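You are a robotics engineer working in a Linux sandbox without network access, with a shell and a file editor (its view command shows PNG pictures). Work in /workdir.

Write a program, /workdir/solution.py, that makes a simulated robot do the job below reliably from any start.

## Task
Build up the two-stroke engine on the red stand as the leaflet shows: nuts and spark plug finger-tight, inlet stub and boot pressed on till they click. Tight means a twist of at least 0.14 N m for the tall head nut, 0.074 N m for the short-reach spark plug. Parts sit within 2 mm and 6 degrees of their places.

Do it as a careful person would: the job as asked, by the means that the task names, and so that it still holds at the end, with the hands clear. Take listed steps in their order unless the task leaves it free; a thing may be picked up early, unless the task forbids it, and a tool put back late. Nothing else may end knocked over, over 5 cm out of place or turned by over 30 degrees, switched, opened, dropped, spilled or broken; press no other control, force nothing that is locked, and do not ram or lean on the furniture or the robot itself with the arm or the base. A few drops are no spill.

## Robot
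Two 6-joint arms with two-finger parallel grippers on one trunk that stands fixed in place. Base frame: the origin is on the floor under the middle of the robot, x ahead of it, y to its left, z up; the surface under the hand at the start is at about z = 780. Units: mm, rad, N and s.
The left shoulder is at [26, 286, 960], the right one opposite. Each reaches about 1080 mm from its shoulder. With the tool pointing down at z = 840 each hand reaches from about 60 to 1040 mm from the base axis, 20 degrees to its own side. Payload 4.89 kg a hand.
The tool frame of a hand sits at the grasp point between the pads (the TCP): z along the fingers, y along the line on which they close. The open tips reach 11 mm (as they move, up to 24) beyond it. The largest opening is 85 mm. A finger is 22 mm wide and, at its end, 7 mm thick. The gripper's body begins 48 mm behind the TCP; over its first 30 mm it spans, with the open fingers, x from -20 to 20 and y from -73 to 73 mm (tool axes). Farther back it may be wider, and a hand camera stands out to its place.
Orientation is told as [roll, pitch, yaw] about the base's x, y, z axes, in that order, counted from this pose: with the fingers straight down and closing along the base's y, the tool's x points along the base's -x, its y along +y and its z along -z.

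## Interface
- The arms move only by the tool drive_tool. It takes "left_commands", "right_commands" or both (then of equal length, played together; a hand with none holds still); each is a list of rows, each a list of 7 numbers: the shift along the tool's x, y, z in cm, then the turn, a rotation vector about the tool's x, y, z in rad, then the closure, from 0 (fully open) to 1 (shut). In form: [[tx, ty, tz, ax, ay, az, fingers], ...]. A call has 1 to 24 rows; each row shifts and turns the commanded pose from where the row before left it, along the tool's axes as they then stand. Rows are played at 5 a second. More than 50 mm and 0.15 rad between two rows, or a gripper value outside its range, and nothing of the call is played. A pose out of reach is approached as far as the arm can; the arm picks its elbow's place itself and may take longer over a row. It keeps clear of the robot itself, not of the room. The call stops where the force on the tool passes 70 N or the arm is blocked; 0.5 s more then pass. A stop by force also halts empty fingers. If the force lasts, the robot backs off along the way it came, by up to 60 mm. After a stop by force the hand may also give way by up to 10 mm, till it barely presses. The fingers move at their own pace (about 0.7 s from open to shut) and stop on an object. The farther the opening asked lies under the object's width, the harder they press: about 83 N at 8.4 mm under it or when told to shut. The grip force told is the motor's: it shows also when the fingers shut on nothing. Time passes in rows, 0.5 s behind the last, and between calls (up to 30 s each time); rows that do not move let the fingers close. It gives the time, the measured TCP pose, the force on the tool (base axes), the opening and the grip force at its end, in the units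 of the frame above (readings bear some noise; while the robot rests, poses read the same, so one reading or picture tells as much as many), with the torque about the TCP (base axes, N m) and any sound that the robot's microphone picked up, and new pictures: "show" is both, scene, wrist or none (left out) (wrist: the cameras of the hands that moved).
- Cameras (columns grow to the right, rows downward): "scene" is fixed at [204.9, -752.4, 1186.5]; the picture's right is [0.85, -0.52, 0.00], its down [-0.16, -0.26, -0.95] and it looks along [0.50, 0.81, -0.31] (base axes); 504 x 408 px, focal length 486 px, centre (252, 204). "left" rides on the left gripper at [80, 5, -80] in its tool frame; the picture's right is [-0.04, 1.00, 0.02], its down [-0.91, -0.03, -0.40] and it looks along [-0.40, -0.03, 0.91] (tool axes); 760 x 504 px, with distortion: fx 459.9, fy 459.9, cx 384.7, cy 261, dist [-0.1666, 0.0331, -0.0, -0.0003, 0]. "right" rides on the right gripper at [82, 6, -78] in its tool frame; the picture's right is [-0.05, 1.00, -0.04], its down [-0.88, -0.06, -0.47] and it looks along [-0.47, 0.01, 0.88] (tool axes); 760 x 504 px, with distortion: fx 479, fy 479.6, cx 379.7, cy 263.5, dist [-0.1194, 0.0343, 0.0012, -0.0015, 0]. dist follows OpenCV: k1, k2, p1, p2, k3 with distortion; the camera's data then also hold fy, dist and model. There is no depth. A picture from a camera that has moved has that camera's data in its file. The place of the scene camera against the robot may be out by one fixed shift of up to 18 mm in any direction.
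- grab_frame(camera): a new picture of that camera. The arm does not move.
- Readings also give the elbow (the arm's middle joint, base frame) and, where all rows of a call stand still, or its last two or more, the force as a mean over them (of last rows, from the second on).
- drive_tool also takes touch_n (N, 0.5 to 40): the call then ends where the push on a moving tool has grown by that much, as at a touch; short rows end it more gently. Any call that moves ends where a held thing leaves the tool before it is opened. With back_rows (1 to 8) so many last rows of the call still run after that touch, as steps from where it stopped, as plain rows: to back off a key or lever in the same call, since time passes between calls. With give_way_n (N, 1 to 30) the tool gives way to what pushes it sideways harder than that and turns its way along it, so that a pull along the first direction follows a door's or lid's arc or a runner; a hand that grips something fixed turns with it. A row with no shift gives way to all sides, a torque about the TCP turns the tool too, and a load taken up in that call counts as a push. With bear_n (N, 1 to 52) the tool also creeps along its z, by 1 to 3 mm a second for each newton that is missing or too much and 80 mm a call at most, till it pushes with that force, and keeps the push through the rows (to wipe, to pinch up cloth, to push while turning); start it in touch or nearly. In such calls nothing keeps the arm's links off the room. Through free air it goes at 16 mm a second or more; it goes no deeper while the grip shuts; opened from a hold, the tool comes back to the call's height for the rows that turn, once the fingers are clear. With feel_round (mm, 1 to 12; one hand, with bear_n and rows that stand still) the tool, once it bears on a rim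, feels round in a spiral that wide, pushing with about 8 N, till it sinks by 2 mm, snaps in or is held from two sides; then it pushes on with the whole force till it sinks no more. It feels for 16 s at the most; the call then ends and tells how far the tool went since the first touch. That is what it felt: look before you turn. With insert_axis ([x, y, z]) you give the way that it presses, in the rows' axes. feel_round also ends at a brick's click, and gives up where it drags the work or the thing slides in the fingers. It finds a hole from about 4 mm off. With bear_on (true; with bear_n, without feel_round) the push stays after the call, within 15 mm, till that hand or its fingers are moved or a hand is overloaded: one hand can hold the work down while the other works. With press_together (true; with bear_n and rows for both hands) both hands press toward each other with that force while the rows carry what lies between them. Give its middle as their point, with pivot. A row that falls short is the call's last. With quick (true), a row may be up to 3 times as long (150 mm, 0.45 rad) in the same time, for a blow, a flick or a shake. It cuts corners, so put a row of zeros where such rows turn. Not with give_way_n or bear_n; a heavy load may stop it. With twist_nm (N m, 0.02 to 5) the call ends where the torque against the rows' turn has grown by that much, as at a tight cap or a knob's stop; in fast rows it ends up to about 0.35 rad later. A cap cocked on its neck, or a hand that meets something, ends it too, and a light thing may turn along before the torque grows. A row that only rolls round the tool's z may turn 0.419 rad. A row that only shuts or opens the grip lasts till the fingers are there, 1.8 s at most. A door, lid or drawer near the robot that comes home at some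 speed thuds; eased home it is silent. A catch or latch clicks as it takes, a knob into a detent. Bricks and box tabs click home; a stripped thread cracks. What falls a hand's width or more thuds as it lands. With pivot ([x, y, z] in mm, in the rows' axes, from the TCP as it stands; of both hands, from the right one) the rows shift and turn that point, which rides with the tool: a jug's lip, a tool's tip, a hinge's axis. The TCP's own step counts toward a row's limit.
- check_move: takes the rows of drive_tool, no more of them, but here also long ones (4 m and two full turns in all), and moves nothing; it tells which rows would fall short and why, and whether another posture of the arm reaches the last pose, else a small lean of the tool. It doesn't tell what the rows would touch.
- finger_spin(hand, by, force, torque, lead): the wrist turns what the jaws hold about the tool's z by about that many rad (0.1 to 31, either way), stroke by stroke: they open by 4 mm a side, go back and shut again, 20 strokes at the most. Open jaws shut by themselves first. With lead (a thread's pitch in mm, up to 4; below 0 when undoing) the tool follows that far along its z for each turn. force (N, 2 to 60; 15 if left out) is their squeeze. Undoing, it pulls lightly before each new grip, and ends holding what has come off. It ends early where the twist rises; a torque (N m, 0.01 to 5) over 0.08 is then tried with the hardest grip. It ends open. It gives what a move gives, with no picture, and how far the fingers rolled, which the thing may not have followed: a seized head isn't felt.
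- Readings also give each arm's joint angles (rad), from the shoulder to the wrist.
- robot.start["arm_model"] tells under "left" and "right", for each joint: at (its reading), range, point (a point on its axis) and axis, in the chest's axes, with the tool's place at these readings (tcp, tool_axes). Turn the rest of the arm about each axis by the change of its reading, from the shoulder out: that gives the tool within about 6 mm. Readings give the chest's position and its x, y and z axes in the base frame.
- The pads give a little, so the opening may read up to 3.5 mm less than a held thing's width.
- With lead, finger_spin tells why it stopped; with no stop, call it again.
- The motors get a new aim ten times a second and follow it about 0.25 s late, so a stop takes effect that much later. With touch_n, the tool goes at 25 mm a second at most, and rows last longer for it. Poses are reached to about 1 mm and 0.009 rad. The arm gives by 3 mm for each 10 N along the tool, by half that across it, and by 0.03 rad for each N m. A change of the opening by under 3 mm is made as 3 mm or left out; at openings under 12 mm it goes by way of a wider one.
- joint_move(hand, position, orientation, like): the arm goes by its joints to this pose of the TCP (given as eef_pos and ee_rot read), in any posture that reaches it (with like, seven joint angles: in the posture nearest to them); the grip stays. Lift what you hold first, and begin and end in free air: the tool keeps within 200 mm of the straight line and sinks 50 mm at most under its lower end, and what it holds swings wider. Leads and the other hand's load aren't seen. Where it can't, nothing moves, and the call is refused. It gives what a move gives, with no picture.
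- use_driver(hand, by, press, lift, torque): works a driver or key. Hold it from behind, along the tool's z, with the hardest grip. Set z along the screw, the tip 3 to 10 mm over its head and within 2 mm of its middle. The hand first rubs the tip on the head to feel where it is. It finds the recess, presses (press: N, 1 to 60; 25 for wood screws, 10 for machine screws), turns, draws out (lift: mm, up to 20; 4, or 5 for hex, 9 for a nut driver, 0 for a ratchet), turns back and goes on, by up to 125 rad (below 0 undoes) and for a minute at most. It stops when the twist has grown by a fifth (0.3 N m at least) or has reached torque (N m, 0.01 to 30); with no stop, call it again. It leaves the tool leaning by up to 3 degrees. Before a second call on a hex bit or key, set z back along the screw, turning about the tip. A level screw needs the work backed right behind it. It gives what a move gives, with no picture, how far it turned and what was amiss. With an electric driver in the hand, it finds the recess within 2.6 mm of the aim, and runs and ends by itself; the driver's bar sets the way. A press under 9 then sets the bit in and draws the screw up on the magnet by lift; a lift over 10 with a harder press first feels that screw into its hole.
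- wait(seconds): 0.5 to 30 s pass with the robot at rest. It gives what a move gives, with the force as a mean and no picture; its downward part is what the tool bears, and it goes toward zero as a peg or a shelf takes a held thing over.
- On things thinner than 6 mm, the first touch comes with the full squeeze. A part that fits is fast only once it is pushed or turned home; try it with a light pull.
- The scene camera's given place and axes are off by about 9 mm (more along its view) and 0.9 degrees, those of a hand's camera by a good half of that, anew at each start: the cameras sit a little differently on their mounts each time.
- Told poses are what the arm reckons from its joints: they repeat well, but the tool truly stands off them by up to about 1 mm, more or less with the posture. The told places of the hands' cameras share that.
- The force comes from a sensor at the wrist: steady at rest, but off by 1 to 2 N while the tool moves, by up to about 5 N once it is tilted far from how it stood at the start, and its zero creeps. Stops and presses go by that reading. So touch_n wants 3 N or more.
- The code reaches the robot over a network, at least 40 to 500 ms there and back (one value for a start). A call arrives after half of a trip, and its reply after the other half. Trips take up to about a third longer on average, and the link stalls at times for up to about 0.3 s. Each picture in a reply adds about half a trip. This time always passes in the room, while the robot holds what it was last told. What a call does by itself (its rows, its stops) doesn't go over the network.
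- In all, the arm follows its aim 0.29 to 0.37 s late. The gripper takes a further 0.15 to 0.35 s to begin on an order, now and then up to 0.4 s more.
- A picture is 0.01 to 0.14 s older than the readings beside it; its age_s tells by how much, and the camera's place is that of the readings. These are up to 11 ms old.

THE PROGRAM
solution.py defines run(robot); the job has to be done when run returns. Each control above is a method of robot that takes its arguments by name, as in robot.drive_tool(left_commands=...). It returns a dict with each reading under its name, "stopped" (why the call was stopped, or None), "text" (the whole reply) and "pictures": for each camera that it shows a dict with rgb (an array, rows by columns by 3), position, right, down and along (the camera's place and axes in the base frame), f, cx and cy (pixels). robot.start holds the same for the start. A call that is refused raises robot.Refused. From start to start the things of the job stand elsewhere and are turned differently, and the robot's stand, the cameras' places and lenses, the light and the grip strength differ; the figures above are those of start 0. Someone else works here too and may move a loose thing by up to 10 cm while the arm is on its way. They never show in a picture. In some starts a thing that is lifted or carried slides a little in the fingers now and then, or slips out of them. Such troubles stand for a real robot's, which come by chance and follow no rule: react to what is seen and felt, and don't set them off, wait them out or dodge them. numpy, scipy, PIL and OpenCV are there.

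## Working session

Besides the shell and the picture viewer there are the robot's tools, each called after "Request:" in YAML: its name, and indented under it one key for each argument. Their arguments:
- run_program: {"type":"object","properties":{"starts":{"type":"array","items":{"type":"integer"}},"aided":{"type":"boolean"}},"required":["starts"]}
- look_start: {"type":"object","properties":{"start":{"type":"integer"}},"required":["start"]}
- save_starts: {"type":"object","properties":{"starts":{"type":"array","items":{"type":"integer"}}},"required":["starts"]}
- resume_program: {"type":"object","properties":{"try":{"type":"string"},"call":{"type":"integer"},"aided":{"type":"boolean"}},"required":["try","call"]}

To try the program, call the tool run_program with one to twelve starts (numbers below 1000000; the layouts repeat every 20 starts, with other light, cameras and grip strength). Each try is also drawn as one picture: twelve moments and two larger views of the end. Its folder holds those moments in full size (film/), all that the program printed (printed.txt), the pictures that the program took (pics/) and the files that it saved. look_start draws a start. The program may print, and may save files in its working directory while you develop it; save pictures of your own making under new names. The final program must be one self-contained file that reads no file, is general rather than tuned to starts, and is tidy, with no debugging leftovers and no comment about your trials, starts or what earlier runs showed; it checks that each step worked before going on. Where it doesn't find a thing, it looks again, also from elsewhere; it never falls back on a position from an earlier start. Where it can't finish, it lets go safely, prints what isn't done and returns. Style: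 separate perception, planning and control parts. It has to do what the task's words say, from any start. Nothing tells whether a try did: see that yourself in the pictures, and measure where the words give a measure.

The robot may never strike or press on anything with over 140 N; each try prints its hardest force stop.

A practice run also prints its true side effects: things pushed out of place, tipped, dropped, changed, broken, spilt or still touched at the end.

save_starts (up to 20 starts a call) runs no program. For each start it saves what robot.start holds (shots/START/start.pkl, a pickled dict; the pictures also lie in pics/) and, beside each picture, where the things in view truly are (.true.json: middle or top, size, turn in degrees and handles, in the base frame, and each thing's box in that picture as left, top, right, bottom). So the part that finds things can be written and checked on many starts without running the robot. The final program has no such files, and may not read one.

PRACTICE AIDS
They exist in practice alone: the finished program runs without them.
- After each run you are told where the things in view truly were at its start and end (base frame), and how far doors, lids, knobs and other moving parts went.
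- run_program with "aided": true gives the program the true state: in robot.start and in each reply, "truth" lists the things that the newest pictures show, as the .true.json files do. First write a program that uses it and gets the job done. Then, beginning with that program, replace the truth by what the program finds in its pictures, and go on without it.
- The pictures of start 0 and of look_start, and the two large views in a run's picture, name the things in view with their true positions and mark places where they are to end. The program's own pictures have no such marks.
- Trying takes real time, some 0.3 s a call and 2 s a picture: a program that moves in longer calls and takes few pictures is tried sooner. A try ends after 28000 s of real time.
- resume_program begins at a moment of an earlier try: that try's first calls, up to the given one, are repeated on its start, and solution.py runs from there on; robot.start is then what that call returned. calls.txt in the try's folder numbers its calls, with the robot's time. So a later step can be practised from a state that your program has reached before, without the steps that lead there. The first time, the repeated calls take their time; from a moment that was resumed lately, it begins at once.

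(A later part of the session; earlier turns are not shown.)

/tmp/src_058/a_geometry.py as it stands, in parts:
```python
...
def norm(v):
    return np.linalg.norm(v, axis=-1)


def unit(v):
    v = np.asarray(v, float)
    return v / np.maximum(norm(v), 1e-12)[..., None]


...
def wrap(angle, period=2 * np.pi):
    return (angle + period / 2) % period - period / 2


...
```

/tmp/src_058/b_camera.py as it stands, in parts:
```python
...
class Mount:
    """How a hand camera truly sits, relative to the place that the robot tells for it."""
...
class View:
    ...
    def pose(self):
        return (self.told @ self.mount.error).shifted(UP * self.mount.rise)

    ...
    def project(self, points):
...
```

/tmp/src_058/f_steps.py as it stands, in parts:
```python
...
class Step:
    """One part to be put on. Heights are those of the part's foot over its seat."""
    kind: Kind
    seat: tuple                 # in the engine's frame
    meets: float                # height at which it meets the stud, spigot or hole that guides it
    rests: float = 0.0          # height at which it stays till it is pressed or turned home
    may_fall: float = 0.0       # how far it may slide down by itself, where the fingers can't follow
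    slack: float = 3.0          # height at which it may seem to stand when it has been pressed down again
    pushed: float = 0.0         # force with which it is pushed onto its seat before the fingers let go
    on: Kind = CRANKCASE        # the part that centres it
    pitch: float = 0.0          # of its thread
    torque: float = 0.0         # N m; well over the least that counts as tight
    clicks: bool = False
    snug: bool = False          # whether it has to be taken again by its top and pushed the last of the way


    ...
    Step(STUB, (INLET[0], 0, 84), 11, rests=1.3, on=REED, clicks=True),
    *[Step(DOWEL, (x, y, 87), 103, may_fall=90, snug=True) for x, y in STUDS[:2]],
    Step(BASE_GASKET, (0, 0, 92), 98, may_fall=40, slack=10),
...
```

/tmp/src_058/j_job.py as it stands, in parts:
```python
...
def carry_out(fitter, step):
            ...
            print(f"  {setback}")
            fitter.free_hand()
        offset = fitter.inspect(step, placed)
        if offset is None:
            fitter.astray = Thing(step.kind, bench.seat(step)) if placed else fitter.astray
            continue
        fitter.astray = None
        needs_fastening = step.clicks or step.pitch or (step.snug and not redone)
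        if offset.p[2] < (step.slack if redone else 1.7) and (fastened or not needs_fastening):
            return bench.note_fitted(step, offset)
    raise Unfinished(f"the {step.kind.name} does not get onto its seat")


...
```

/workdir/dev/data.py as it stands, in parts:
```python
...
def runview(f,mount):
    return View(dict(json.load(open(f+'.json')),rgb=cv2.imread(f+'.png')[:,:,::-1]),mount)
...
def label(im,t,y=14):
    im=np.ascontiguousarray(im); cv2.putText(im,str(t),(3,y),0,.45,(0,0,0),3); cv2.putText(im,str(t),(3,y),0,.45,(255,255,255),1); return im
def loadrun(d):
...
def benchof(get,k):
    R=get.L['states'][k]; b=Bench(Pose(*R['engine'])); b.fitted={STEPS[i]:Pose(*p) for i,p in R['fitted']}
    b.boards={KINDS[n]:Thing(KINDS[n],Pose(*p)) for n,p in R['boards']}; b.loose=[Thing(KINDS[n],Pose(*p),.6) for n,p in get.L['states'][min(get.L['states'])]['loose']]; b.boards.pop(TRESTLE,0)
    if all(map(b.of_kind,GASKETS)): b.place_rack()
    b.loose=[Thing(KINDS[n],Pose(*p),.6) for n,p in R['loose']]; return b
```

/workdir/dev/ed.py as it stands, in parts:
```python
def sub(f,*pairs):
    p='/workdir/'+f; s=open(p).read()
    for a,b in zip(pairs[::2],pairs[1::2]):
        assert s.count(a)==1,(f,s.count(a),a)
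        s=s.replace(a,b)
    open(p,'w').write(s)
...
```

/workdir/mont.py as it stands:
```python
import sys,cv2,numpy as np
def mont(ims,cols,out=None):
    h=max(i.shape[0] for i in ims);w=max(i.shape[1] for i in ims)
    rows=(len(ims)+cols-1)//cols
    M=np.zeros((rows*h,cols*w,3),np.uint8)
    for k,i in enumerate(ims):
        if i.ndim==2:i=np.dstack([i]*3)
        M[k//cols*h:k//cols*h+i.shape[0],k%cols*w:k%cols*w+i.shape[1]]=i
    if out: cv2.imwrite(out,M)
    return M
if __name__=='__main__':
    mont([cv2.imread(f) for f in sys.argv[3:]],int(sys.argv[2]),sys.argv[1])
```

```bash
cd /workdir; sed -n 1,30p src/a_geometry.py; sed -n '36,330p' src/f_steps.py
```

```text
"""Builds up the top end of a two-stroke engine with two arms.

The file has five parts: geometry, perception, planning, control and the job itself.
Lengths are in mm and angles in rad, in the robot's base frame unless told otherwise.
"""
import re
from collections import Counter
from contextlib import contextmanager, suppress
from copy import copy
from dataclasses import dataclass, field, replace
from functools import cached_property, lru_cache
from itertools import compress, product

import cv2
import numpy as np
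from scipy import ndimage
from scipy.linalg import block_diag
from scipy.optimize import least_squares
from scipy.sparse import coo_matrix
from scipy.sparse.csgraph import connected_components
from scipy.spatial import KDTree
from scipy.spatial.transform import Rotation

# =====================================================================================
# Geometry
# =====================================================================================

UP = np.array([0.0, 0.0, 1.0])
FLAT = np.array([1.0, 1.0, 0.0])
FINGERS_DOWN = np.diag([-1.0, 1.0, -1.0])

@dataclass(frozen=True)
class Grip:
    """A way to hold a part, told by a spot on its axis (or in its wall) that comes between the pads."""
    width: float
    angle: float                # between the fingers and the axis; the camera is on the low side if above 0
    height: float               # of the spot over the part's foot
    past: float                 # how far the tips go past the spot
    aside: float                # how far the spot lies toward the camera
    cost: float
    sides: int = 24             # from how many sides round the axis it can be taken
    wall: float = 0.0           # the spot's distance from the axis
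    endwise: bool = False       # whether the pads press on the part's two ends
    phase: float = 0.0          # where round the axis the first of its sides is
    scraping: bool = False      # whether the tips' corners scrape a flat thing off the ground; that is a weak hold


def grips(width, angles, heights, pasts, asides=(0,), cost=0.0, wall=0.0, **rest):
    """Every mix of these choices, with the camera on either side. Later choices cost more."""
    found = []
    for choice in product(*map(enumerate, (angles, heights, pasts, asides))):
        ranks, (angle, height, past, aside) = zip(*choice)
        for sign in (1, -1):
            extra = 0.5 * sum(ranks) + 0.3 * (sign * angle < 0)
            found.append(Grip(width, sign * angle, height, past, sign * aside, cost + extra, wall=sign * wall, **rest))


ACROSS = np.pi / 2
SCRAPES = [Grip(15, angle, 3.7, 3.3, -8, cost, scraping=True) for angle, cost in ((-1.2, 10.0), (-1.0, 14.0))]
GASKET_GRIPS = (grips(76, [0], [0], [3.2], sides=4) + grips(76, [0.25, 0.45], [0], [4], cost=1.5, sides=4)
                + grips(76, [0.7, 0.95], [0], [3], [0, -6], 4.0, sides=4)
                + grips(76, [0], [0], [3.2, 2], [0, 10, 20], 4.0, sides=4) + [replace(grip, width=76, sides=4) for grip in SCRAPES])
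GRIPS = {
    REED: grips(21.7, [0], [33], [2.5]) + grips(21.7, [0.6, 1.0], [35], [3.5], [7], 1.0)
    + grips(46, [0, 0.6, 0.9, 1.25, 1.75, 2.3, 2.7], [27], [4], [0, 7], 1.5, sides=2)
    + grips(40, [0, 0.6, 0.9, 1.25, 1.75, 2.3, 2.7], [27], [4], [0, 7], 1.5, sides=2, phase=ACROSS),
    STUB: grips(30.6, [0], [17, 24], [5], [0, 6]) + grips(30.6, [0.5, 0.85, 1.1], [22], [4], cost=1.0)
    + grips(30.6, [ACROSS, 2.3], [16], [4], cost=2.0) + grips(32, [ACROSS], [16], [0], cost=2.0, endwise=True),
    DOWEL: grips(9.9, [0.5], [10.5, 11.5], [2.5], [4, 7]) + grips(9.9, [0], [9, 12], [3], [0, 7], 1.0)
    + grips(9.9, [1.25, ACROSS, 1.0, 0.7], [9], [1.5], cost=1.0) + grips(14, [ACROSS], [7], [1], [0, 7], 2.0, endwise=True),
    BASE_GASKET: GASKET_GRIPS,
    BARREL: grips(24.4, [0], [59], [4], sides=4, wall=29.8) + grips(24.4, [0.3, 0.45], [66], [4], cost=1.5, sides=4, wall=29.8),
    HEAD_GASKET: GASKET_GRIPS,
    HEAD: grips(22.9, [0], [17], [4], sides=2, wall=30.8) + grips(22.9, [0.3, 0.45], [19], [4], cost=1.5, sides=2, wall=30.8),
    WASHER: grips(15, [0], [0], [2], [0, 4, 7]) + grips(15, [0.5, 0.9], [0.8], [2], cost=3.0) + SCRAPES,
    NUT: grips(14, [0, 0.5], [14], [5, 2], [0, 7]) + grips(14, [1.25, 1.07], [10, 13], [1.5])
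    + grips(14, [1.25, 1.07], [15.5], [1.5], cost=7.0)
    + grips(14, [ACROSS], [10], [1.5], [0, 8, -8, 13, -13], 1.0) + grips(14, [2.07, 2.3], [7], [1], cost=1.5)
    + grips(14, [0.7, 2.45], [10], [1], cost=3.5) + grips(20, [ACROSS], [10], [1, -2.5], [0, 7], 1.5, endwise=True),
    PLUG: grips(12.4, [0], [46], [6]) + grips(12.4, [1.07, 0.85, 1.25], [42, 47], [4, 1.5])
    + grips(12.4, [ACROSS], [40], [2], [0, 8], 1.5) + grips(23, [ACROSS], [22], [3], [0, 7, -7], 2.0)
    + grips(61, [ACROSS], [30.5], [3], [0, 7], 3.0, endwise=True),
    BOOT: grips(19, [0], [38], [6]) + grips(19, [1.07, 0.85, 1.25], [33, 37], [4, 1.5])
    + grips(20.6, [ACROSS, 2.07, 2.3], [20, 10, 32], [3], cost=1.5) + grips(44, [ACROSS], [22], [2], [0, 7], 8.0, endwise=True),
}
RIGHTING_GRIPS = {              # across the whole casting, where the jaws open that far
    BARREL: grips(84, [2.3, 2.55], [23], [5], sides=2, phase=ACROSS) + grips(84, [0.8, 1.0], [66], [5], sides=4),
    HEAD: grips(84, [2.45], [6], [4], sides=4),
}
SQUEEZE = {STUB: 4.5, BOOT: 5, HEAD_GASKET: 3, BARREL: 4.5, HEAD: 4.5, REED: 7, DOWEL: 8, WASHER: 7, NUT: 8, PLUG: 8}
PRESSES = {                     # where the fingertips go on a part's top to press it down
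    REED: grips(12, [0], [40], [0]),
    STUB: grips(20, [0], [32], [0]),
    DOWEL: grips(9.9, [0.5, 0.7], [13], [2.5], [4, 0]),
    BASE_GASKET: grips(52, [0, 0.3], [1.2], [0], sides=4),
    BARREL: grips(44, [0, 0.3], [79], [0], sides=4),
    HEAD_GASKET: grips(46, [0, 0.3], [1.2], [0], sides=4),
    HEAD: grips(46, [0, 0.3], [23.6], [0], sides=4),
    WASHER: grips(7.5, [0], [1.6], [0]),
    BOOT: grips(0, [0], [44], [0]),
}
FLAT_TIPS, LEANING_TIPS = grips(0, [0], [0], [0], sides=12), grips(0, [0.3, 0.55], [5.5], [0], sides=12)
CRAMP = {7: 0.0, 4: 0.3, 2.5: 0.8, 1.5: 2.0, 0.5: 5.0, 0: 9.0, -1.5: 20.0}   # cost of having so many mm to spare


@dataclass
class Grasp:
    grip: Grip
    held: Pose                  # the part in the tool's frame
    cost: float
    opening: float = OPEN

    @property
    def width(self):
        return self.grip.width * self.held.scale

    def tool_at(self, part):
        tool = part @ self.held.inverse()
        return Pose(tool.p, tool.R)


@dataclass
class Placing:
    part: Pose
    fall: float                 # how far over that pose the fingers have to let go
    cost: float


@dataclass
class Transfer:
    cost: float = np.inf
    thing: Thing = None
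    grasp: Grasp = None
    placing: Placing = None
    to_seat: bool = True


def cheapest(options, default=None):
    return min(options, key=lambda option: option.cost, default=default)


def by_cost(options):
    return sorted(options, key=lambda option: option.cost)


def grasps(thing, choices):
    """The ways to put these grips on the thing from above with the fingers closing about level, the best first."""
    pose, found = thing.pose, []
    for grip in choices:
        first = heading(pose.R[2]) if grip.sides > 4 else grip.phase
        for k in range(grip.sides):
            R = tool_axes(first + 2 * np.pi * k / grip.sides, grip.angle) @ turn_z(ACROSS * grip.endwise)
            _, closing, down = (pose.R @ R)[2]
            if abs(closing) < 0.36 and down < (-0.3 if grip.scraping else -0.6):
                spot = (UP * grip.height + grip.wall * R[:, 1]) * pose.scale
                tool = Pose(spot - R @ [grip.aside, 0, tip_reach(grip.width * pose.scale) - grip.past], R)
                cost = grip.cost + 12 * abs(closing) + 3 * (1 + down) * grip.endwise
                found.append(Grasp(grip, replace(tool.inverse(), scale=pose.scale), cost))
    return by_cost(found)


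def makeshifts(thing):
    """Holds between any two opposite points of the thing. They are just good enough to get it out of a corner."""
    for yaw, lean in product(np.arange(24) * np.pi / 12, (0, -0.45, 0.45, -0.8, 0.8, -1.1)):
        R = tool_axes(heading(thing.pose.axis) + yaw, lean)
        skin = thing.skin @ R
        one, other = (skin[np.abs(skin[:, 1] - end) < 0.5].mean(0) for end in (skin[:, 1].min(), skin[:, 1].max()))
        skew, width, stagger = np.abs(other - one)
        slant, play, past = np.hypot(skew, stagger) / width, 8 - skew / 2, 2.5 + stagger / 2
        if slant < 0.35 and play > 0 and width < OPEN - 4:
            for side in (0, 1, -1):
                tool = Pose(R @ ((one + other) / 2 - [side * play, 0, tip_reach(width) - past]), R)
                grip = Grip(width / thing.pose.scale, 0, 0, past, side * play, 5 + 12 * slant + abs(lean) + abs(side))
                yield Grasp(grip, tool.inverse() @ thing.pose, grip.cost)


def with_room(grasp, thing, linkage, relief, gaps=(8, 4)):
    """The grasp with the opening that fits where the thing lies, and what that costs; None if there is no room."""
    tool, found = grasp.tool_at(thing.pose), []
    if grasp.width < OPEN - 1.5 and linkage.reaches(tool) and linkage.reaches(tool.shifted(UP * 40)):
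        shut = arm_points(linkage, tool, grasp.width)
        for gap, extra in zip(gaps, (0.0, 0.8)):
            opening = min(grasp.width + gap, OPEN)
            points = arm_points(linkage, tool, opening)
            for margin, cramp in CRAMP.items():
                if relief.rise(points, margin) < 0.6 and relief.rise(shut, min(margin, 0)) < 0.6:
                    found.append(replace(grasp, opening=opening, cost=grasp.cost + extra + cramp + linkage.strain(tool)))
                    break
    return cheapest(found)


def placings(grasp, poses, may_fall, linkage, relief):
    """Those of the poses to which the part can be taken when it is held so."""
    for pose in poses:
        tool = grasp.tool_at(pose)
        above = tool.shifted(UP * (relief.heights(pose.p[None], 40)[0] + 15 - pose.p[2]))
        if linkage.reaches(tool) and linkage.reaches(above):
            points = arm_points(linkage, tool, min(grasp.width + 7, OPEN))
            least = max(0.0, relief.rise(arm_points(linkage, tool, grasp.width)))
            blind = relief.rise(above(np.linspace(CAMERA, grasp.held(UP * 5), 40)), 4) > 0
            strain = linkage.strain(above) + 10 * max(0.0, tool.axis[2] + 0.4) + 1.5 * blind
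            for margin in (7, 4, 2.5, 1.5):
                fall = max(least, relief.rise(points, margin))
                if fall <= may_fall + 0.6:
                    yield Placing(pose, fall, CRAMP[margin] + 0.12 * fall + strain)


def rests_for(thing, grasp):
    """The poses, each over the origin, in which the thing may be set down when it is held so."""
    kind = thing.kind
    if kind is REED:            # it lies in several ways, and stands upright only in its nest
        lying = np.radians(list(zip(kind.tilts, kind.sides))[1:-1])
        turns = [turn_y(tilt) @ turn_z(half - side) for tilt, side in lying for half in (0, np.pi)]
    else:
        aim = thing.pose.tilt - ACROSS if kind is BARREL else min(thing.pose.tilt, ACROSS)
        tilt = min(np.radians(kind.tilts), key=lambda tilt: abs(tilt - aim))
        if kind is HEAD:        # it is stood on an edge, from which it tips onto its foot
            tilt = 1.13
        turns = [turn_y(tilt) @ turn_z(-heading(grasp.held.R[2] if grasp.grip.angle else -thing.pose.R[2]))]
    return [resting(kind, R, thing.pose.scale) for R in turns if R[2] @ grasp.held.R[2] < -0.2]


def following(tool, before, after):
    """The tool's pose for a thing that turns out to lie otherwise."""
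    R = rolled_like(before.kind, after.pose, before.pose).R @ before.pose.R.T
    return Pose(after.middle + R @ (tool.p - before.middle), R @ tool.R)


def turned_about(pose, middle, count):
    """The pose, turned in so many even steps about the upright through a point."""
    turns = [turn_z(2 * np.pi * k / count) for k in range(count)]
    return [Pose(middle - R @ middle, R) @ pose for R in turns]


def foothold(bench, linkage, tips, cost, busy=np.zeros((1, 3))):
    """A pose that sets the shut fingertips on the bare spot of the tray that costs least, clear of the `busy` places."""
    tray, busy = bench.boards[TRAY].pose, KDTree(busy)
    relief = bench.relief(tray.p, 1.0)
    spots = tray(grid(UP * BOARD_Z, 96, 6))
    spots = spots[(relief.heights(spots, 13) < spots[:, 2] + 0.5) & np.isfinite(cost(spots))]
    for spot in spots[np.argsort(cost(spots))]:
        patch = Thing(TRAY, Pose(spot))
        for grasp in grasps(patch, tips):
            tool = grasp.tool_at(patch.pose)
            points = arm_points(linkage, tool, 0)
            if linkage.reaches(tool) and relief.rise(points, 2.5) < 0.6:
                if all(np.isinf(busy.query(points + UP * z, distance_upper_bound=30)[0]).all() for z in (0, 60, 120)):
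                    return tool


def bracing(bench, linkage, point, way, busy):
    """A pose in which shut fingers hold the tray down against a push at a point."""
    def cost(spots):
        return np.where(norm(spots - point) > 130, norm(np.cross(spots - point, way)) + 0.3 * norm(spots - point), np.inf)

    return foothold(bench, linkage, LEANING_TIPS, cost, busy)


class Planner:
    """Chooses, for one step and one arm, which thing to take, how, and where to."""

    def __init__(self, bench, step, linkage, failed=()):
        self.bench, self.step, self.linkage, self.failed = bench, step, linkage, failed
        seat = bench.seat(step).shifted(UP * step.rests * bench.engine.scale)
        self.seats = turned_about(seat, seat.p, step.kind.folds or 24)
        self.relief = bench.relief(seat.p, 0.5)
        self._placings = {}

    def ranked(self, thing, options):
        """These ways to take the thing, the best first; those like one that has failed in this step count as worse."""
        def penalty(grasp):
            return sum((grip == grasp.grip) + (grasp.tool_at(thing.pose).R[:, 1] @ tool.R[:, 1]) ** 8 for grip, tool in self.failed)

        return by_cost(replace(grasp, cost=grasp.cost + penalty(grasp)) for grasp in options)

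    def roomy(self, thing, options, relief):
        return by_cost(filter(None, (with_room(grasp, thing, self.linkage, relief) for grasp in self.ranked(thing, options))))

    def pressing(self, gaps=(0,)):
        """How to put the fingertips on the seated part; None if there is no room for that."""
        part = Thing(self.step.kind, self.bench.seat(self.step).shifted(UP * 2))
        options = (with_room(grasp, part, self.linkage, self.relief, gaps) for grasp in grasps(part, PRESSES[part.kind]))
        return cheapest(filter(None, options))

    def placing(self, grasp):
        return cheapest(placings(grasp, self.seats, self.step.may_fall * self.bench.engine.scale, self.linkage, self.relief))

    def direct(self, thing, relief):
        """The best way to take the thing straight to its seat."""
        best = Transfer()
        for grasp in self.ranked(thing, grasps(thing, GRIPS[thing.kind])):
            key = (grasp.grip, tuple(grasp.held.R[0].round(2)) if thing.kind.folds else None)
            if grasp.cost >= best.cost:
                break
            if key not in self._placings:
                self._placings[key] = not grasp.grip.scraping and self.placing(grasp)
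            placing = self._placings[key]
            grasp = placing and grasp.cost + placing.cost < best.cost and with_room(grasp, thing, self.linkage, relief)
            if grasp and grasp.cost + placing.cost < best.cost:
                best = Transfer(grasp.cost + placing.cost, thing, grasp)
        return replace(best, placing=self.placing(best.grasp)) if best.grasp else best

    def carries(self, thing, options, spots, relief):
        """The ways to take the thing with one of these grasps to one of these spots, the best first."""
        found = []
        for grasp, (spot, crowding) in product(options, spots):
            for rest in [pose for rest in rests_for(thing, grasp) for pose in turned_about(rest.shifted(spot), spot, 8)]:
                way = relief.rise(rest(thing.kind.shape.skin)) < 8 and cheapest(placings(grasp, [rest], 1.5, self.linkage, relief))
                if way:
                    found.append(Transfer(2.0 + grasp.cost + crowding + way.cost, thing, grasp, way, False))
        return by_cost(found)

    def moves(self, thing):
        """The ways to take the thing to a free spot, the best first, and the relief round those spots."""
        kind, relief = thing.kind, self.bench.relief(thing.middle, 0.5, thing)
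        options = self.roomy(thing, grasps(thing, GRIPS[kind]), relief)[:3]
        if kind not in PERCHES and cheapest(options, Transfer()).cost > 6:
            options += self.roomy(thing, makeshifts(thing), relief)[:3]
        spots = self.bench.free_perches(thing) if kind in PERCHES else self.bench.free_spots(thing, 3)
        relief = self.bench.relief(spots[0][0], 0.5, thing) if spots else None
        return self.carries(thing, options, spots, relief), relief

    def righting(self, thing):
        """The best way to set a toppled casting down again about where it lies, a stage nearer to upright."""
```

```bash
cd /workdir; ls shots | tr '\n' ' '; ls v | tr '\n' ' '; cd dev; cat > t71.py <<'EOF'
from data import *
ims=[]
for d in sorted(glob.glob('/workdir/runs/058_*')+glob.glob('/workdir/runs/054_*')):
    g=loadrun(os.path.basename(d)); b=benchof(g,0)
    best=None
    for f in glob.glob(d+'/pics/000_scene.png'):
        v=runview(f[:-4],Mount()); c=v.project(b.engine.p+np.array([270,-40,150.]))
        k=330/(480*v.focal[0]/norm(v.pose.p-b.engine.p-np.array([270,-40,150.])))
        ims.append(label(cv2.warpAffine(v.rgb[:,:,::-1],np.array([[k,0,140-k*c[0]],[0,k,130-k*c[1]]]),(280,260),flags=cv2.INTER_CUBIC),d[-3:]))
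while len(ims)%6: ims.append(ims[0]*0)
cv2.imwrite('/workdir/v/a.png',np.vstack([np.hstack(ims[i:i+6]) for i in range(0,len(ims),6)]))
EOF
python3 t71.py
```

```text
0 1 10 1009 1010 11 12 13 14 15 16 17 18 19 2 20 29 3 30 308 311 319 32 4 40 49 5 50 500012 6 7 8 9 a.png b.png c.png d.png 
```

View /workdir/v/a.png

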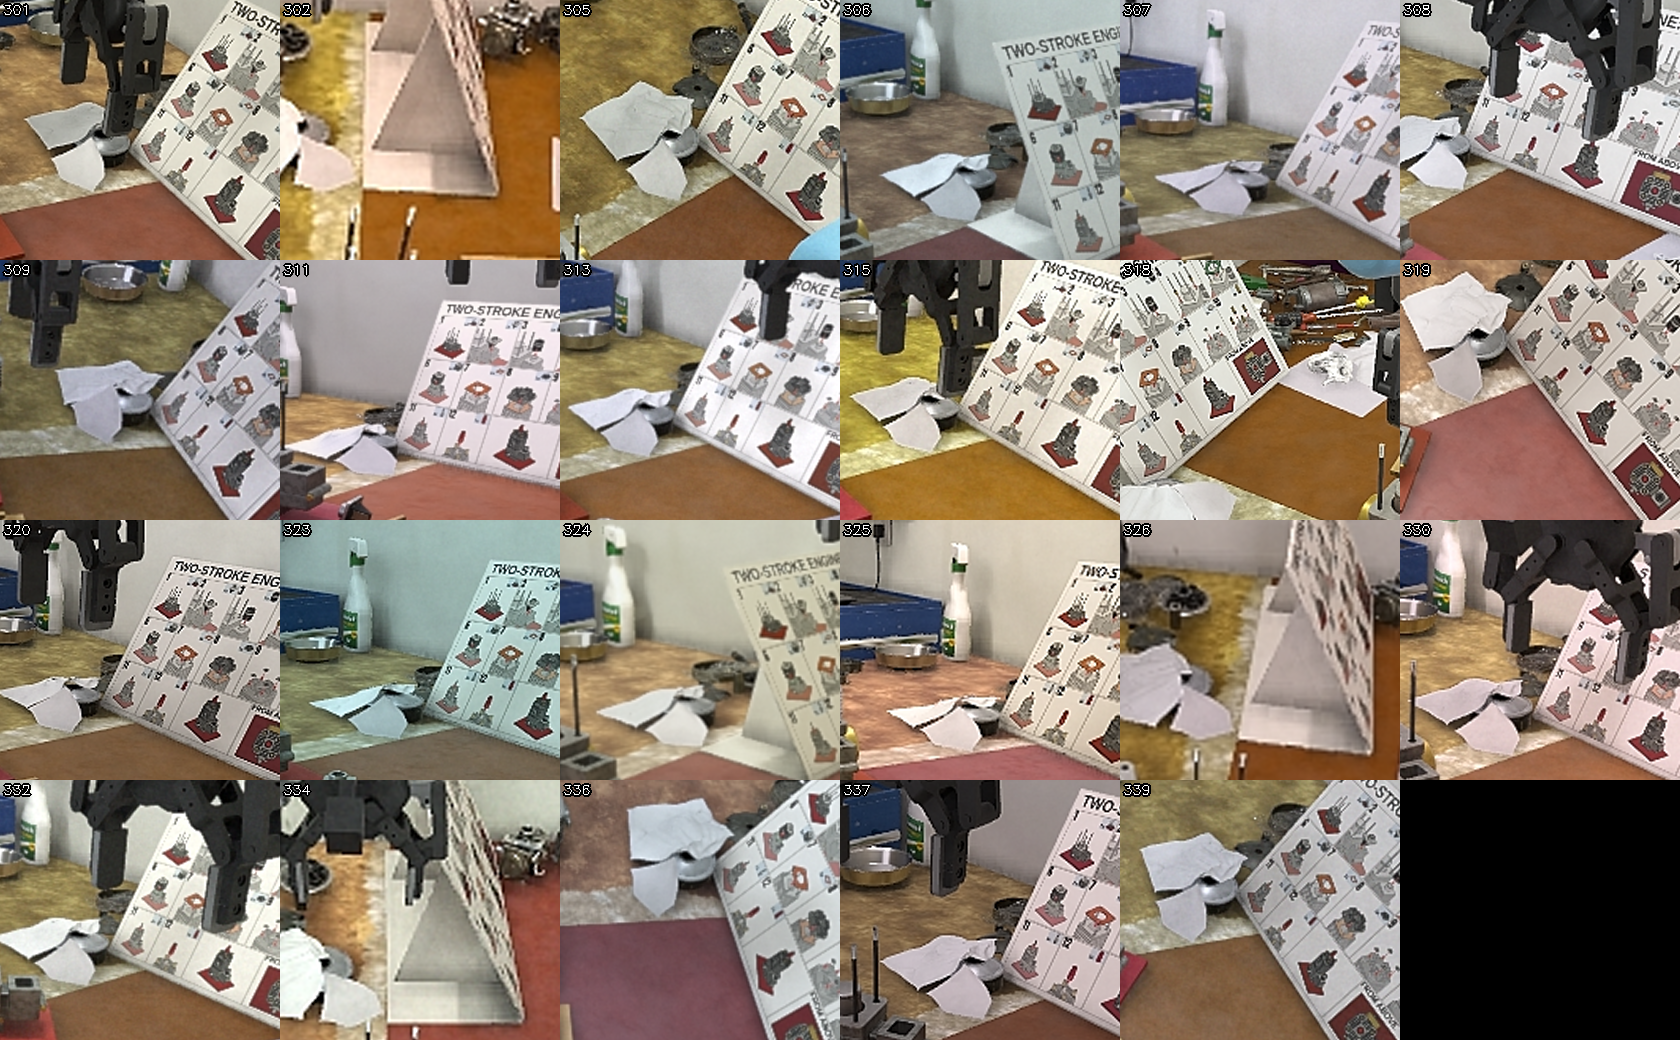

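```bash
cd /workdir/dev; cat > t71.py <<'EOF'
from data import *
sift=cv2.SIFT_create(contrastThreshold=.02)
def feats(f,k=2):
    im=cv2.resize(cv2.imread(f),None,fx=k,fy=k,interpolation=cv2.INTER_CUBIC); return (im,*sift.detectAndCompute(cv2.cvtColor(im,cv2.COLOR_BGR2GRAY),None))
ims=[]; done=set()
for d in sorted(glob.glob('/workdir/runs/058_*')+glob.glob('/workdir/runs/054_*')+glob.glob('/workdir/runs/040_*'),key=lambda d:int(d.split('start')[1])%20):
    n=int(d.split('start')[1])
    v=runview(d+'/pics/000_scene',Mount()); P=np.array([1030,-290,960.])
    g=loadrun(os.path.basename(d)); b=benchof(g,0); P=b.engine.p+np.array([330,-270,170.])
    ray=unit(P-v.pose.p)
    if n%20 in done or ray[0]<.45: continue
    done.add(n%20); c=v.project(P); k=330/(520*v.focal[0]/norm(v.pose.p-P))
    ims.append(label(cv2.warpAffine(v.rgb[:,:,::-1],np.array([[k,0,170-k*c[0]],[0,k,140-k*c[1]]]),(340,260),flags=cv2.INTER_CUBIC),n))
while len(ims)%5: ims.append(ims[0]*0)
cv2.imwrite('/workdir/v/a.png',np.vstack([np.hstack(ims[i:i+5]) for i in range(0,len(ims),5)]))
EOF
python3 t71.py
```

```text
(no output)
```

View /workdir/v/a.png

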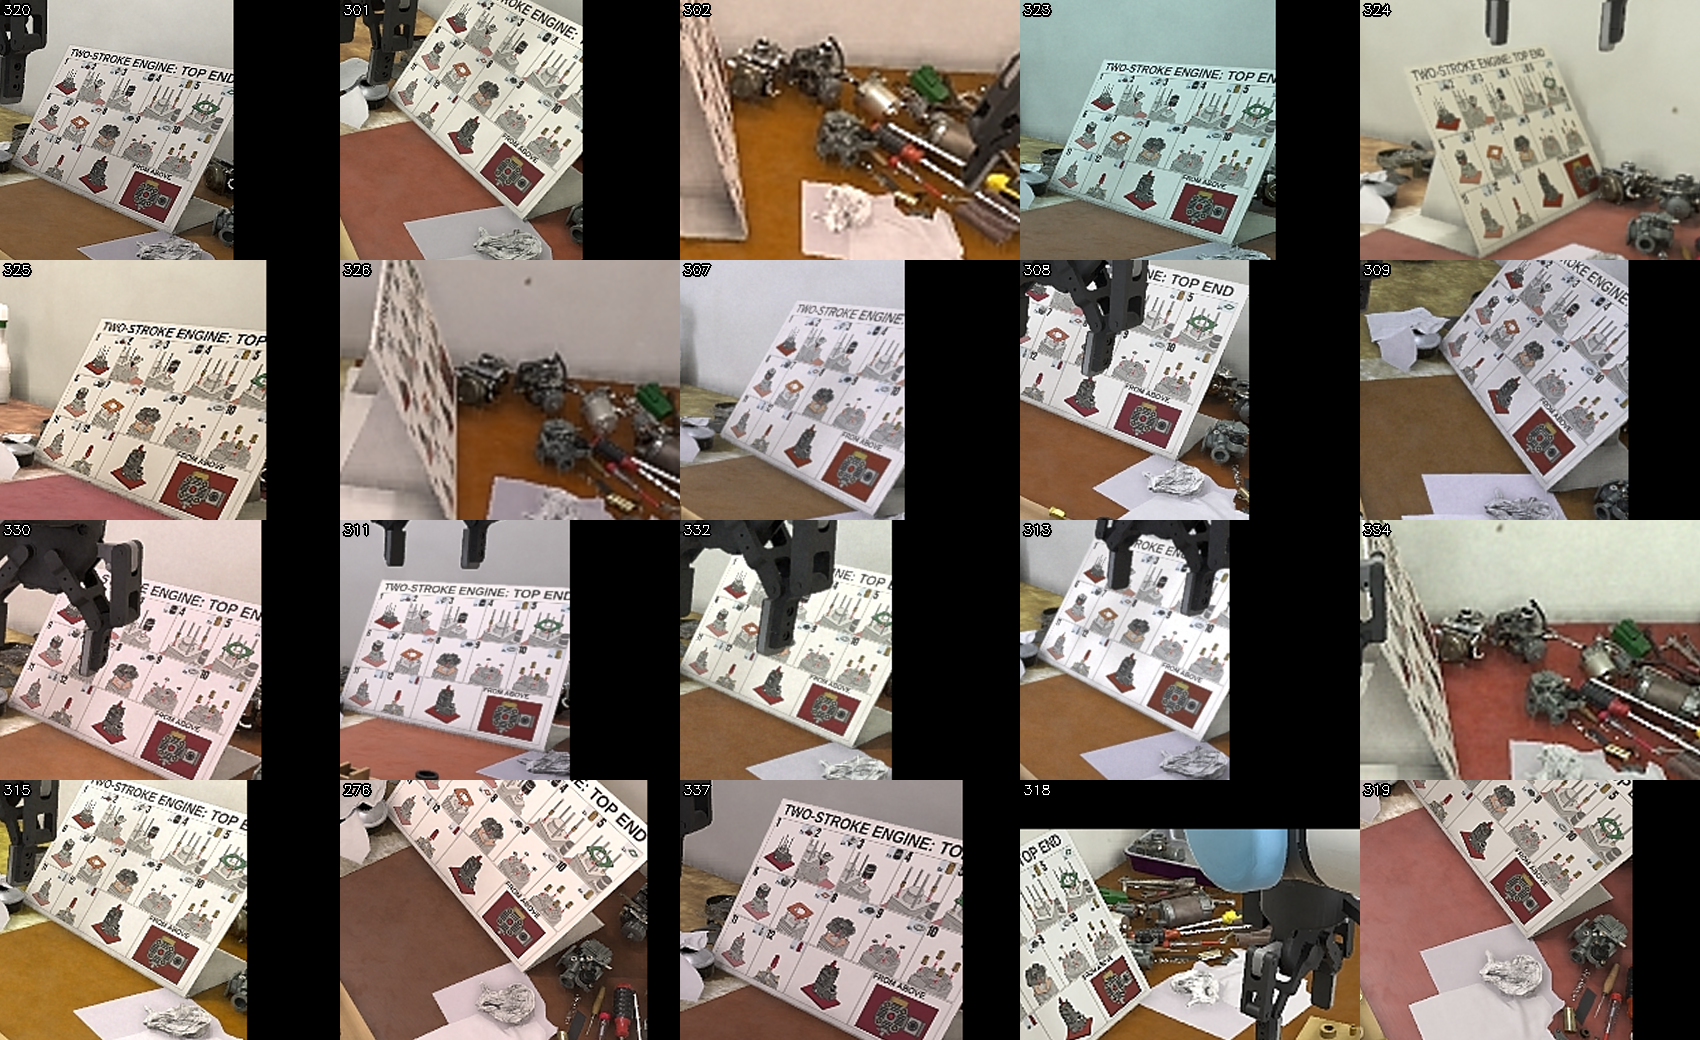

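```bash
cd /workdir; cat > /tmp/e3.py <<'EOF'
import sys; sys.path.insert(0,'dev')
from ed import *
sub('src/f_steps.py','''    slack: float = 3.0          # height at which it may seem to stand when it has been pressed down again
''','''    proud: float = 1.7          # height from which on it is pressed down again
    slack: float = 3.0          # height at which it may still seem to stand after that
''','may_fall=90, snug=True','may_fall=90, proud=1.1, snug=True')
sub('src/j_job.py','(step.slack if redone else 1.7)','(step.slack if redone else step.proud)')
EOF
python3 /tmp/e3.py; ./mk.sh
python3 - <<'EOF'
import ast,re,collections
src=open('solution.py').read(); t=ast.parse(src)
uses=collections.Counter()
for n in ast.walk(t):
    if isinstance(n,ast.Name) and isinstance(n.ctx,ast.Load): uses[n.id]+=1
    if isinstance(n,ast.Attribute) and isinstance(n.ctx,ast.Load): uses[n.attr]+=1
defs=set()
for n in ast.walk(t):
    if isinstance(n,(ast.FunctionDef,ast.ClassDef)): defs.add(n.name)
    if isinstance(n,ast.Name) and isinstance(n.ctx,ast.Store): defs.add(n.id)
    if isinstance(n,ast.Attribute) and isinstance(n.ctx,ast.Store): defs.add(n.attr)
    if isinstance(n,ast.alias): defs.add(n.asname or n.name)
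print('unused',[d for d in defs if not uses[d] and not d.startswith('_')])
for f in ast.walk(t):
    if isinstance(f,ast.FunctionDef):
        loads={n.id for n in ast.walk(f) if isinstance(n,ast.Name) and isinstance(n.ctx,ast.Load)}
        st={n.id for n in ast.walk(f) if isinstance(n,ast.Name) and isinstance(n.ctx,ast.Store)}|{a.arg for a in f.args.args}
        u=st-loads-{'_','self'}
        if u: print(f.name,u)
top=collections.Counter(n.name for n in t.body if isinstance(n,(ast.FunctionDef,ast.ClassDef))); print([k for k,v in top.items() if v>1])
print('longest',sorted(len(l) for l in src.split('\n'))[-5:], sum(len(l)>125 for l in src.split('\n')))
EOF
grep -n -i -E "truth|pickle|open\(|trial|debug|layout|start [0-9]|run [0-9]|earlier|TODO" solution.py; grep -n "print(" solution.py; grep -n -A1 "^# =====" solution.py | grep -v "=====" | grep "#"
```

```text
unused ['ndimage', 'run', 'wrap']
[]
longest [131, 131, 132, 132, 133] 15
2177:            print(f"  the fingers cannot get at the {kind.name}")
2455:            print(f"  {news}")
2457:            print(f"  {setback}")
2488:            print(f"  {setback}")
2507:            print(f"{step.kind.name}: on")
2510:        print(f"Stopped: {reason}. Not done: {', '.join(left)}.")
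25-# Geometry
116-# Perception: cameras
271-# Perception: shapes of the parts, at nominal size, with the origin at the foot of the axis
592-# Perception: laying shapes over pictures
700-# Perception: finding things
949-# Perception: what is known of the bench
1146-# Planning: what an arm can reach
1215-# Planning: room for the hand
1298-# Planning: the leaflet's steps, and how to take each part to its seat
1672-# Control: one arm
1819-# Control: getting about and looking
2052-# Control: handling the parts
2432-# The job
```

```bash
cd /workdir; grep -n "ndimage\|\bwrap\b" src/*.py; grep -n "def wrap" -B3 -A5 src/a_geometry.py; cat src/f_plan.py src/f_room.py; sed -n '330,400p' src/f_steps.py
```

```text
src/a_geometry.py:16:from scipy import ndimage
src/a_geometry.py:66:def wrap(angle, period=2 * np.pi):
63-    return turn(unit(axis) * np.arctan2(norm(axis), np.dot(a, b)))
64-
65-
66:def wrap(angle, period=2 * np.pi):
67-    return (angle + period / 2) % period - period / 2
68-
69-
70-def heading(v):
71-    return np.arctan2(v[1], v[0])
# =====================================================================================
# Planning: what an arm can reach
# =====================================================================================

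BOWL = np.array([(x, y, -np.sqrt(50 - x * x - y * y)) for x, y in product(range(-7, 8), repeat=2)
                 if x * x + y * y <= 50]) / np.sqrt(50)      # points on the lower half of the unit sphere


class Linkage:
    """The arm's geometry, for the posture with the elbow up in which it starts."""

    def __init__(self, model, chest):
        points, axes = np.array(model["point"], float), np.array(model["axis"], float)
        self.base = points[0] + chest
        self.offset = (points[6] - points[0]) @ axes[1]
        self.hand = abs((np.array(model["tcp"]) - points[5]) @ axes[6])
        self.wrist = abs((points[6] - points[5]) @ axes[5])
        self.span = norm(points[3] - points[0]) + norm(points[4] - points[3])
        self.parked = Pose(self.base * [1, 1.15, 1] + [270, 0, 290], tool_axes(0))   # out of the other arm's way

    def neutral(self, p, axis):
        """The tool's axes with the last joint at zero, the normal of the arm's plane and the forearm's end."""
        centre = p - self.hand * axis
        out = (centre - self.base) * FLAT
        normal = turn_z(heading(out) - np.arcsin(np.clip(self.offset / norm(out), -1, 1)))[:, 1]
        x = unit(np.cross(normal, axis))
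        return np.array([x, np.cross(axis, x), axis]).T, normal, centre + self.wrist * x - self.offset * normal

    def roll(self, pose):
        return heading(self.neutral(pose.p, pose.axis)[0].T @ pose.R[:, 0])

    def reaches(self, pose):
        _, normal, forearm_end = self.neutral(pose.p, pose.axis)
        return (168 < norm(forearm_end - self.base) < self.span - 4 and abs(normal @ pose.axis) < 0.85
                and abs(self.roll(pose)) < 2.9)

    def drawn_in(self, pose):
        """The pose, brought nearer on the level if the arm would have to stretch fully for it."""
        out = self.neutral(pose.p, pose.axis)[2] - self.base
        return pose.shifted(-unit(out * FLAT) * max(0.0, norm(out[:2]) - np.sqrt((self.span - 2) ** 2 - out[2] ** 2)))

    def knuckles(self, pose):
        """Points on the housings of the three wrist joints, and on the forearm."""
        _, normal, forearm_end = self.neutral(pose.p, pose.axis)
        out = forearm_end - self.base
        elbow = self.base + (out + unit(np.cross(out, normal)) * np.sqrt(max(0.0, self.span ** 2 - out @ out))) / 2
        joints = np.array([pose.p - self.hand * pose.axis, forearm_end + self.offset * normal, forearm_end])
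        links = np.vstack([(joints[1:] + joints[:-1]) / 2, np.linspace(forearm_end, elbow, 8)[1:]])
        return np.vstack([joints[:, None] + 65 * BOWL, links[:, None] + 56 * BOWL]).reshape(-1, 3)

    def strain(self, pose):
        """A small cost for poses near the joints' limits."""
        _, normal, forearm_end = self.neutral(pose.p, pose.axis)
        stretch = max(0.0, norm(forearm_end - self.base) - self.span + 60) / 30
        return 0.03 * self.roll(pose) ** 2 + 2 * (normal @ pose.axis) ** 4 + stretch ** 2

    def between(self, start, goal, step):
        """Poses along a straight line on which the last joint turns within its range."""
        swing = turn_vector(turn_between(start.axis, goal.axis))
        first, last = self.roll(start), self.roll(goal)
        count = int(np.ceil(max(norm(goal.p - start.p) / step, np.hypot(norm(swing), last - first) / 0.12, 1)))
        poses = []
        for share in np.arange(1, count + 1) / count:
            p = start.p + share * (goal.p - start.p)
            axes = self.neutral(p, turn(share * swing) @ start.axis)[0]
            poses.append(self.drawn_in(Pose(p, axes @ turn_z(first + share * (last - first)))))
        return poses


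# =====================================================================================
# Planning: room for the hand
# =====================================================================================

CAMERA = (81.0, 5.0, -79.0)     # roughly, in the tool's frame


class Relief:
    """The heights of all that stands on the bench, on a square grid round a centre."""

    def __init__(self, table_z, bodies, centre, cell, known=None, cells=1200):
        self.table_z, self.cell, self.origin = table_z, cell, centre[:2] - cell * cells / 2
        heights = np.full((cells, cells), table_z, np.float32)
        for corners in sorted((pose(c) for shape, pose in bodies for c in shape.corners), key=lambda c: c[:, 2].max()):
            self._fill(heights, corners, corners[:, 2].max())
        if known is not None:
            # Away from the ground that has been looked over, tall things may stand.
            away = cv2.distanceTransform(self._fill(np.ones((cells, cells), np.uint8), known, 0), cv2.DIST_L2, 3)
            heights = np.maximum(heights, np.float32(table_z) + np.clip(2 * (away * cell - 90), 0, 300))
        self._grown = {0: heights}

    def _fill(self, image, points, value):
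        outline = np.round((points[:, :2] - self.origin) / self.cell * 16).astype(np.int32)
        return cv2.fillConvexPoly(image, cv2.convexHull(outline), float(value), shift=4)

    def heights(self, points, margin=0):
        """The height under each point, with every outline grown (or shrunk) by the margin."""
        if margin not in self._grown:
            size = 2 * round(abs(margin) / self.cell) + 1
            form = cv2.MORPH_ELLIPSE if size < 60 else cv2.MORPH_RECT
            reshape = cv2.dilate if margin > 0 else cv2.erode
            self._grown[margin] = reshape(self._grown[0], cv2.getStructuringElement(form, (size, size)))
        heights = self._grown[margin]
        columns, rows = np.clip(np.round((points[:, :2] - self.origin) / self.cell), 0, len(heights) - 1).astype(int).T
        return heights[rows, columns]

    def rise(self, points, margin=0):
        """How far the points would have to be raised to be clear."""
        return float(np.max(self.heights(points, margin) - points[:, 2]))


def box_points(low, high, spacing):
    points = np.array(list(product(*(np.linspace(a, b, int((b - a) / spacing) + 2) for a, b in zip(low, high)))))
    return points[(np.isclose(points, low) | np.isclose(points, high)).any(1)]


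@lru_cache(maxsize=None)
def hand_points(width):
    """Points on the gripper and its camera, in the tool's frame."""
    finger = np.vstack([box_points((-half, near, back), (half, far, tip), spacing)
                        for (half, near, far, back, tip), spacing in zip(finger_boxes(width), (2, 2.5, 4, 4))])
    bevel = np.abs(finger[:, 0]) + finger[:, 2] > tip_reach(width) + 9.4
    link = np.linspace((width / 2 + 31, tip_reach(width) - 47), (62 + 7 * width / OPEN, -61 - 27 * width / OPEN), 14)
    finger = np.vstack([finger[~bevel], [(x, y, z) for x in range(-14, 15, 4) for y, z in link]])
    body = [np.c_[disc(78, sides=60), np.full(60, z)] for z in range(-80, -200, -8)]
    return np.vstack([finger, finger * [1, -1, 1], *body, box_points((40, -22, -120), (66, 22, -92), 4),
                      box_points((64, -24, -115), (108, 28, -66), 4)])


def arm_points(linkage, pose, width):
    return np.vstack([pose(hand_points(round(width))), linkage.knuckles(pose)])


def route(linkage, relief, start, goal, width, carried):
    """Poses that lead up, across and down to the goal, well over all that stands in between."""
    level = 18 + max(pose.p[2] + relief.rise(np.vstack([arm_points(linkage, pose, width), pose(carried)]), 16)
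                     for pose in [start, *linkage.between(start, goal, 15.0)])
    return [pose.shifted(UP * max(0.0, level - pose.p[2])) for pose in (start, goal)] + [goal]


def viewpoints(linkage, relief, camera, target, distance, angles, covers):
    """Free tool poses from which the camera sees the target past the covers, one for each yaw and lean that can be had."""
    outward = heading(target - linkage.base)
    for yaw, lean in angles:
        R = tool_axes(outward + yaw, lean)
        for factor in (1.0, 1.12, 1.25, 1.4):
            pose = Pose(target - R @ camera(unit([0, -0.12, 1]) * distance * factor), R)
            if linkage.reaches(pose) and relief.rise(arm_points(linkage, pose, OPEN), 16) < -10:
                if not covered(target[None], pose(camera.p), covers)[0]:
                    yield pose
                break


    def righting(self, thing):
        """The best way to set a toppled casting down again about where it lies, a stage nearer to upright."""
        relief = self.bench.relief(thing.middle, 0.5, *self.bench.of_kind(thing.kind))
        place = at_height(thing.middle, thing.skin[:, 2].min() + 5)
        options = self.roomy(thing, grasps(thing, RIGHTING_GRIPS[thing.kind]), relief)[:6]
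        spots = [(spot, norm(spot - place) / 50) for spot in grid(place, 30, 30) if place[2] < relief.table_z + 25]
        for move in self.carries(thing, options, spots, relief)[:60]:
            if move.placing.part.tilt < 1.3 or self.righting(Thing(thing.kind, move.placing.part)).thing:
                return move
        return Transfer()

    def detour(self, thing, twice=True):
        """The best way to move the thing to a free spot, from which it is easier to take to its seat."""
        def costed(moves, then):
            return [replace(move, cost=move.cost + then(Thing(thing.kind, move.placing.part)).cost) for move in moves]

        moves, relief = self.moves(thing)
        righted, head_down = ([move for move in moves if (move.placing.part.tilt > 1.7) == down] for down in (False, True))
        best = cheapest([Transfer(), *costed(righted[:16], lambda moved: self.direct(moved, relief))])
        if twice and best.cost > 12:
            best = cheapest([best, *costed(head_down[:8], lambda moved: self.detour(moved, False))])
        return best

    def choose(self):
        things = self.bench.of_kind(self.step.kind)
        best = cheapest([self.direct(thing, self.bench.relief(thing.middle, 0.5, thing)) for thing in things], Transfer())
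        for thing in things:
            if thing.kind in CASTINGS:
                best = best if best.thing else self.righting(thing)
            elif best.cost > 5:
                best = cheapest([best, self.detour(thing)])
        for thing, other in product(things, self.bench.loose):
            if best.cost > 7 and 0 < norm(other.middle - thing.middle) < 70 and len(other.kind.tilts) > 1:
                best = cheapest([best, self.clearing(thing, other)])
        return best

    def clearing(self, thing, other):
        """Moves another thing out of the way of the one that is wanted."""
        freed = self.direct(thing, self.bench.relief(thing.middle, 0.5, thing, other))
        if freed.cost > 4.5:
            return Transfer()
        move = cheapest(self.moves(other)[0], Transfer())
        return replace(move, cost=move.cost + freed.cost)
```

```bash
cd /workdir; cat > /tmp/e4.py <<'EOF'
import sys; sys.path.insert(0,'dev')
from ed import *
sub('src/a_geometry.py','from scipy import ndimage\n','','''def wrap(angle, period=2 * np.pi):
    return (angle + period / 2) % period - period / 2


''','')
EOF
python3 /tmp/e4.py; ./mk.sh; python3 -c "import solution; print(solution.run)"; tail -22 solution.py; rm -rf /tmp/src_059; cp -r src /tmp/src_059; md5sum solution.py
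```

```text
<function run at 0x7f0af9145800>
            fitter.astray = Thing(step.kind, bench.seat(step)) if placed else fitter.astray
            continue
        fitter.astray = None
        needs_fastening = step.clicks or step.pitch or (step.snug and not redone)
        if offset.p[2] < (step.slack if redone else step.proud) and (fastened or not needs_fastening):
            return bench.note_fitted(step, offset)
    raise Unfinished(f"the {step.kind.name} does not get onto its seat")


def run(robot):
    fitter = Fitter(robot)
    try:
        fitter.survey()
        for step in STEPS:
            carry_out(fitter, step)
            print(f"{step.kind.name}: on")
    except Exception as reason:     # whatever it is, the hand has to let go safely
        left = [step.kind.name for step in STEPS if not fitter.bench or step not in fitter.bench.fitted]
        print(f"Stopped: {reason}. Not done: {', '.join(left)}.")
        fitter.free_hand()
    with suppress(Setback):
        fitter.park()
8d6f7a3414227af5d1f596be4f72121b  solution.py
```

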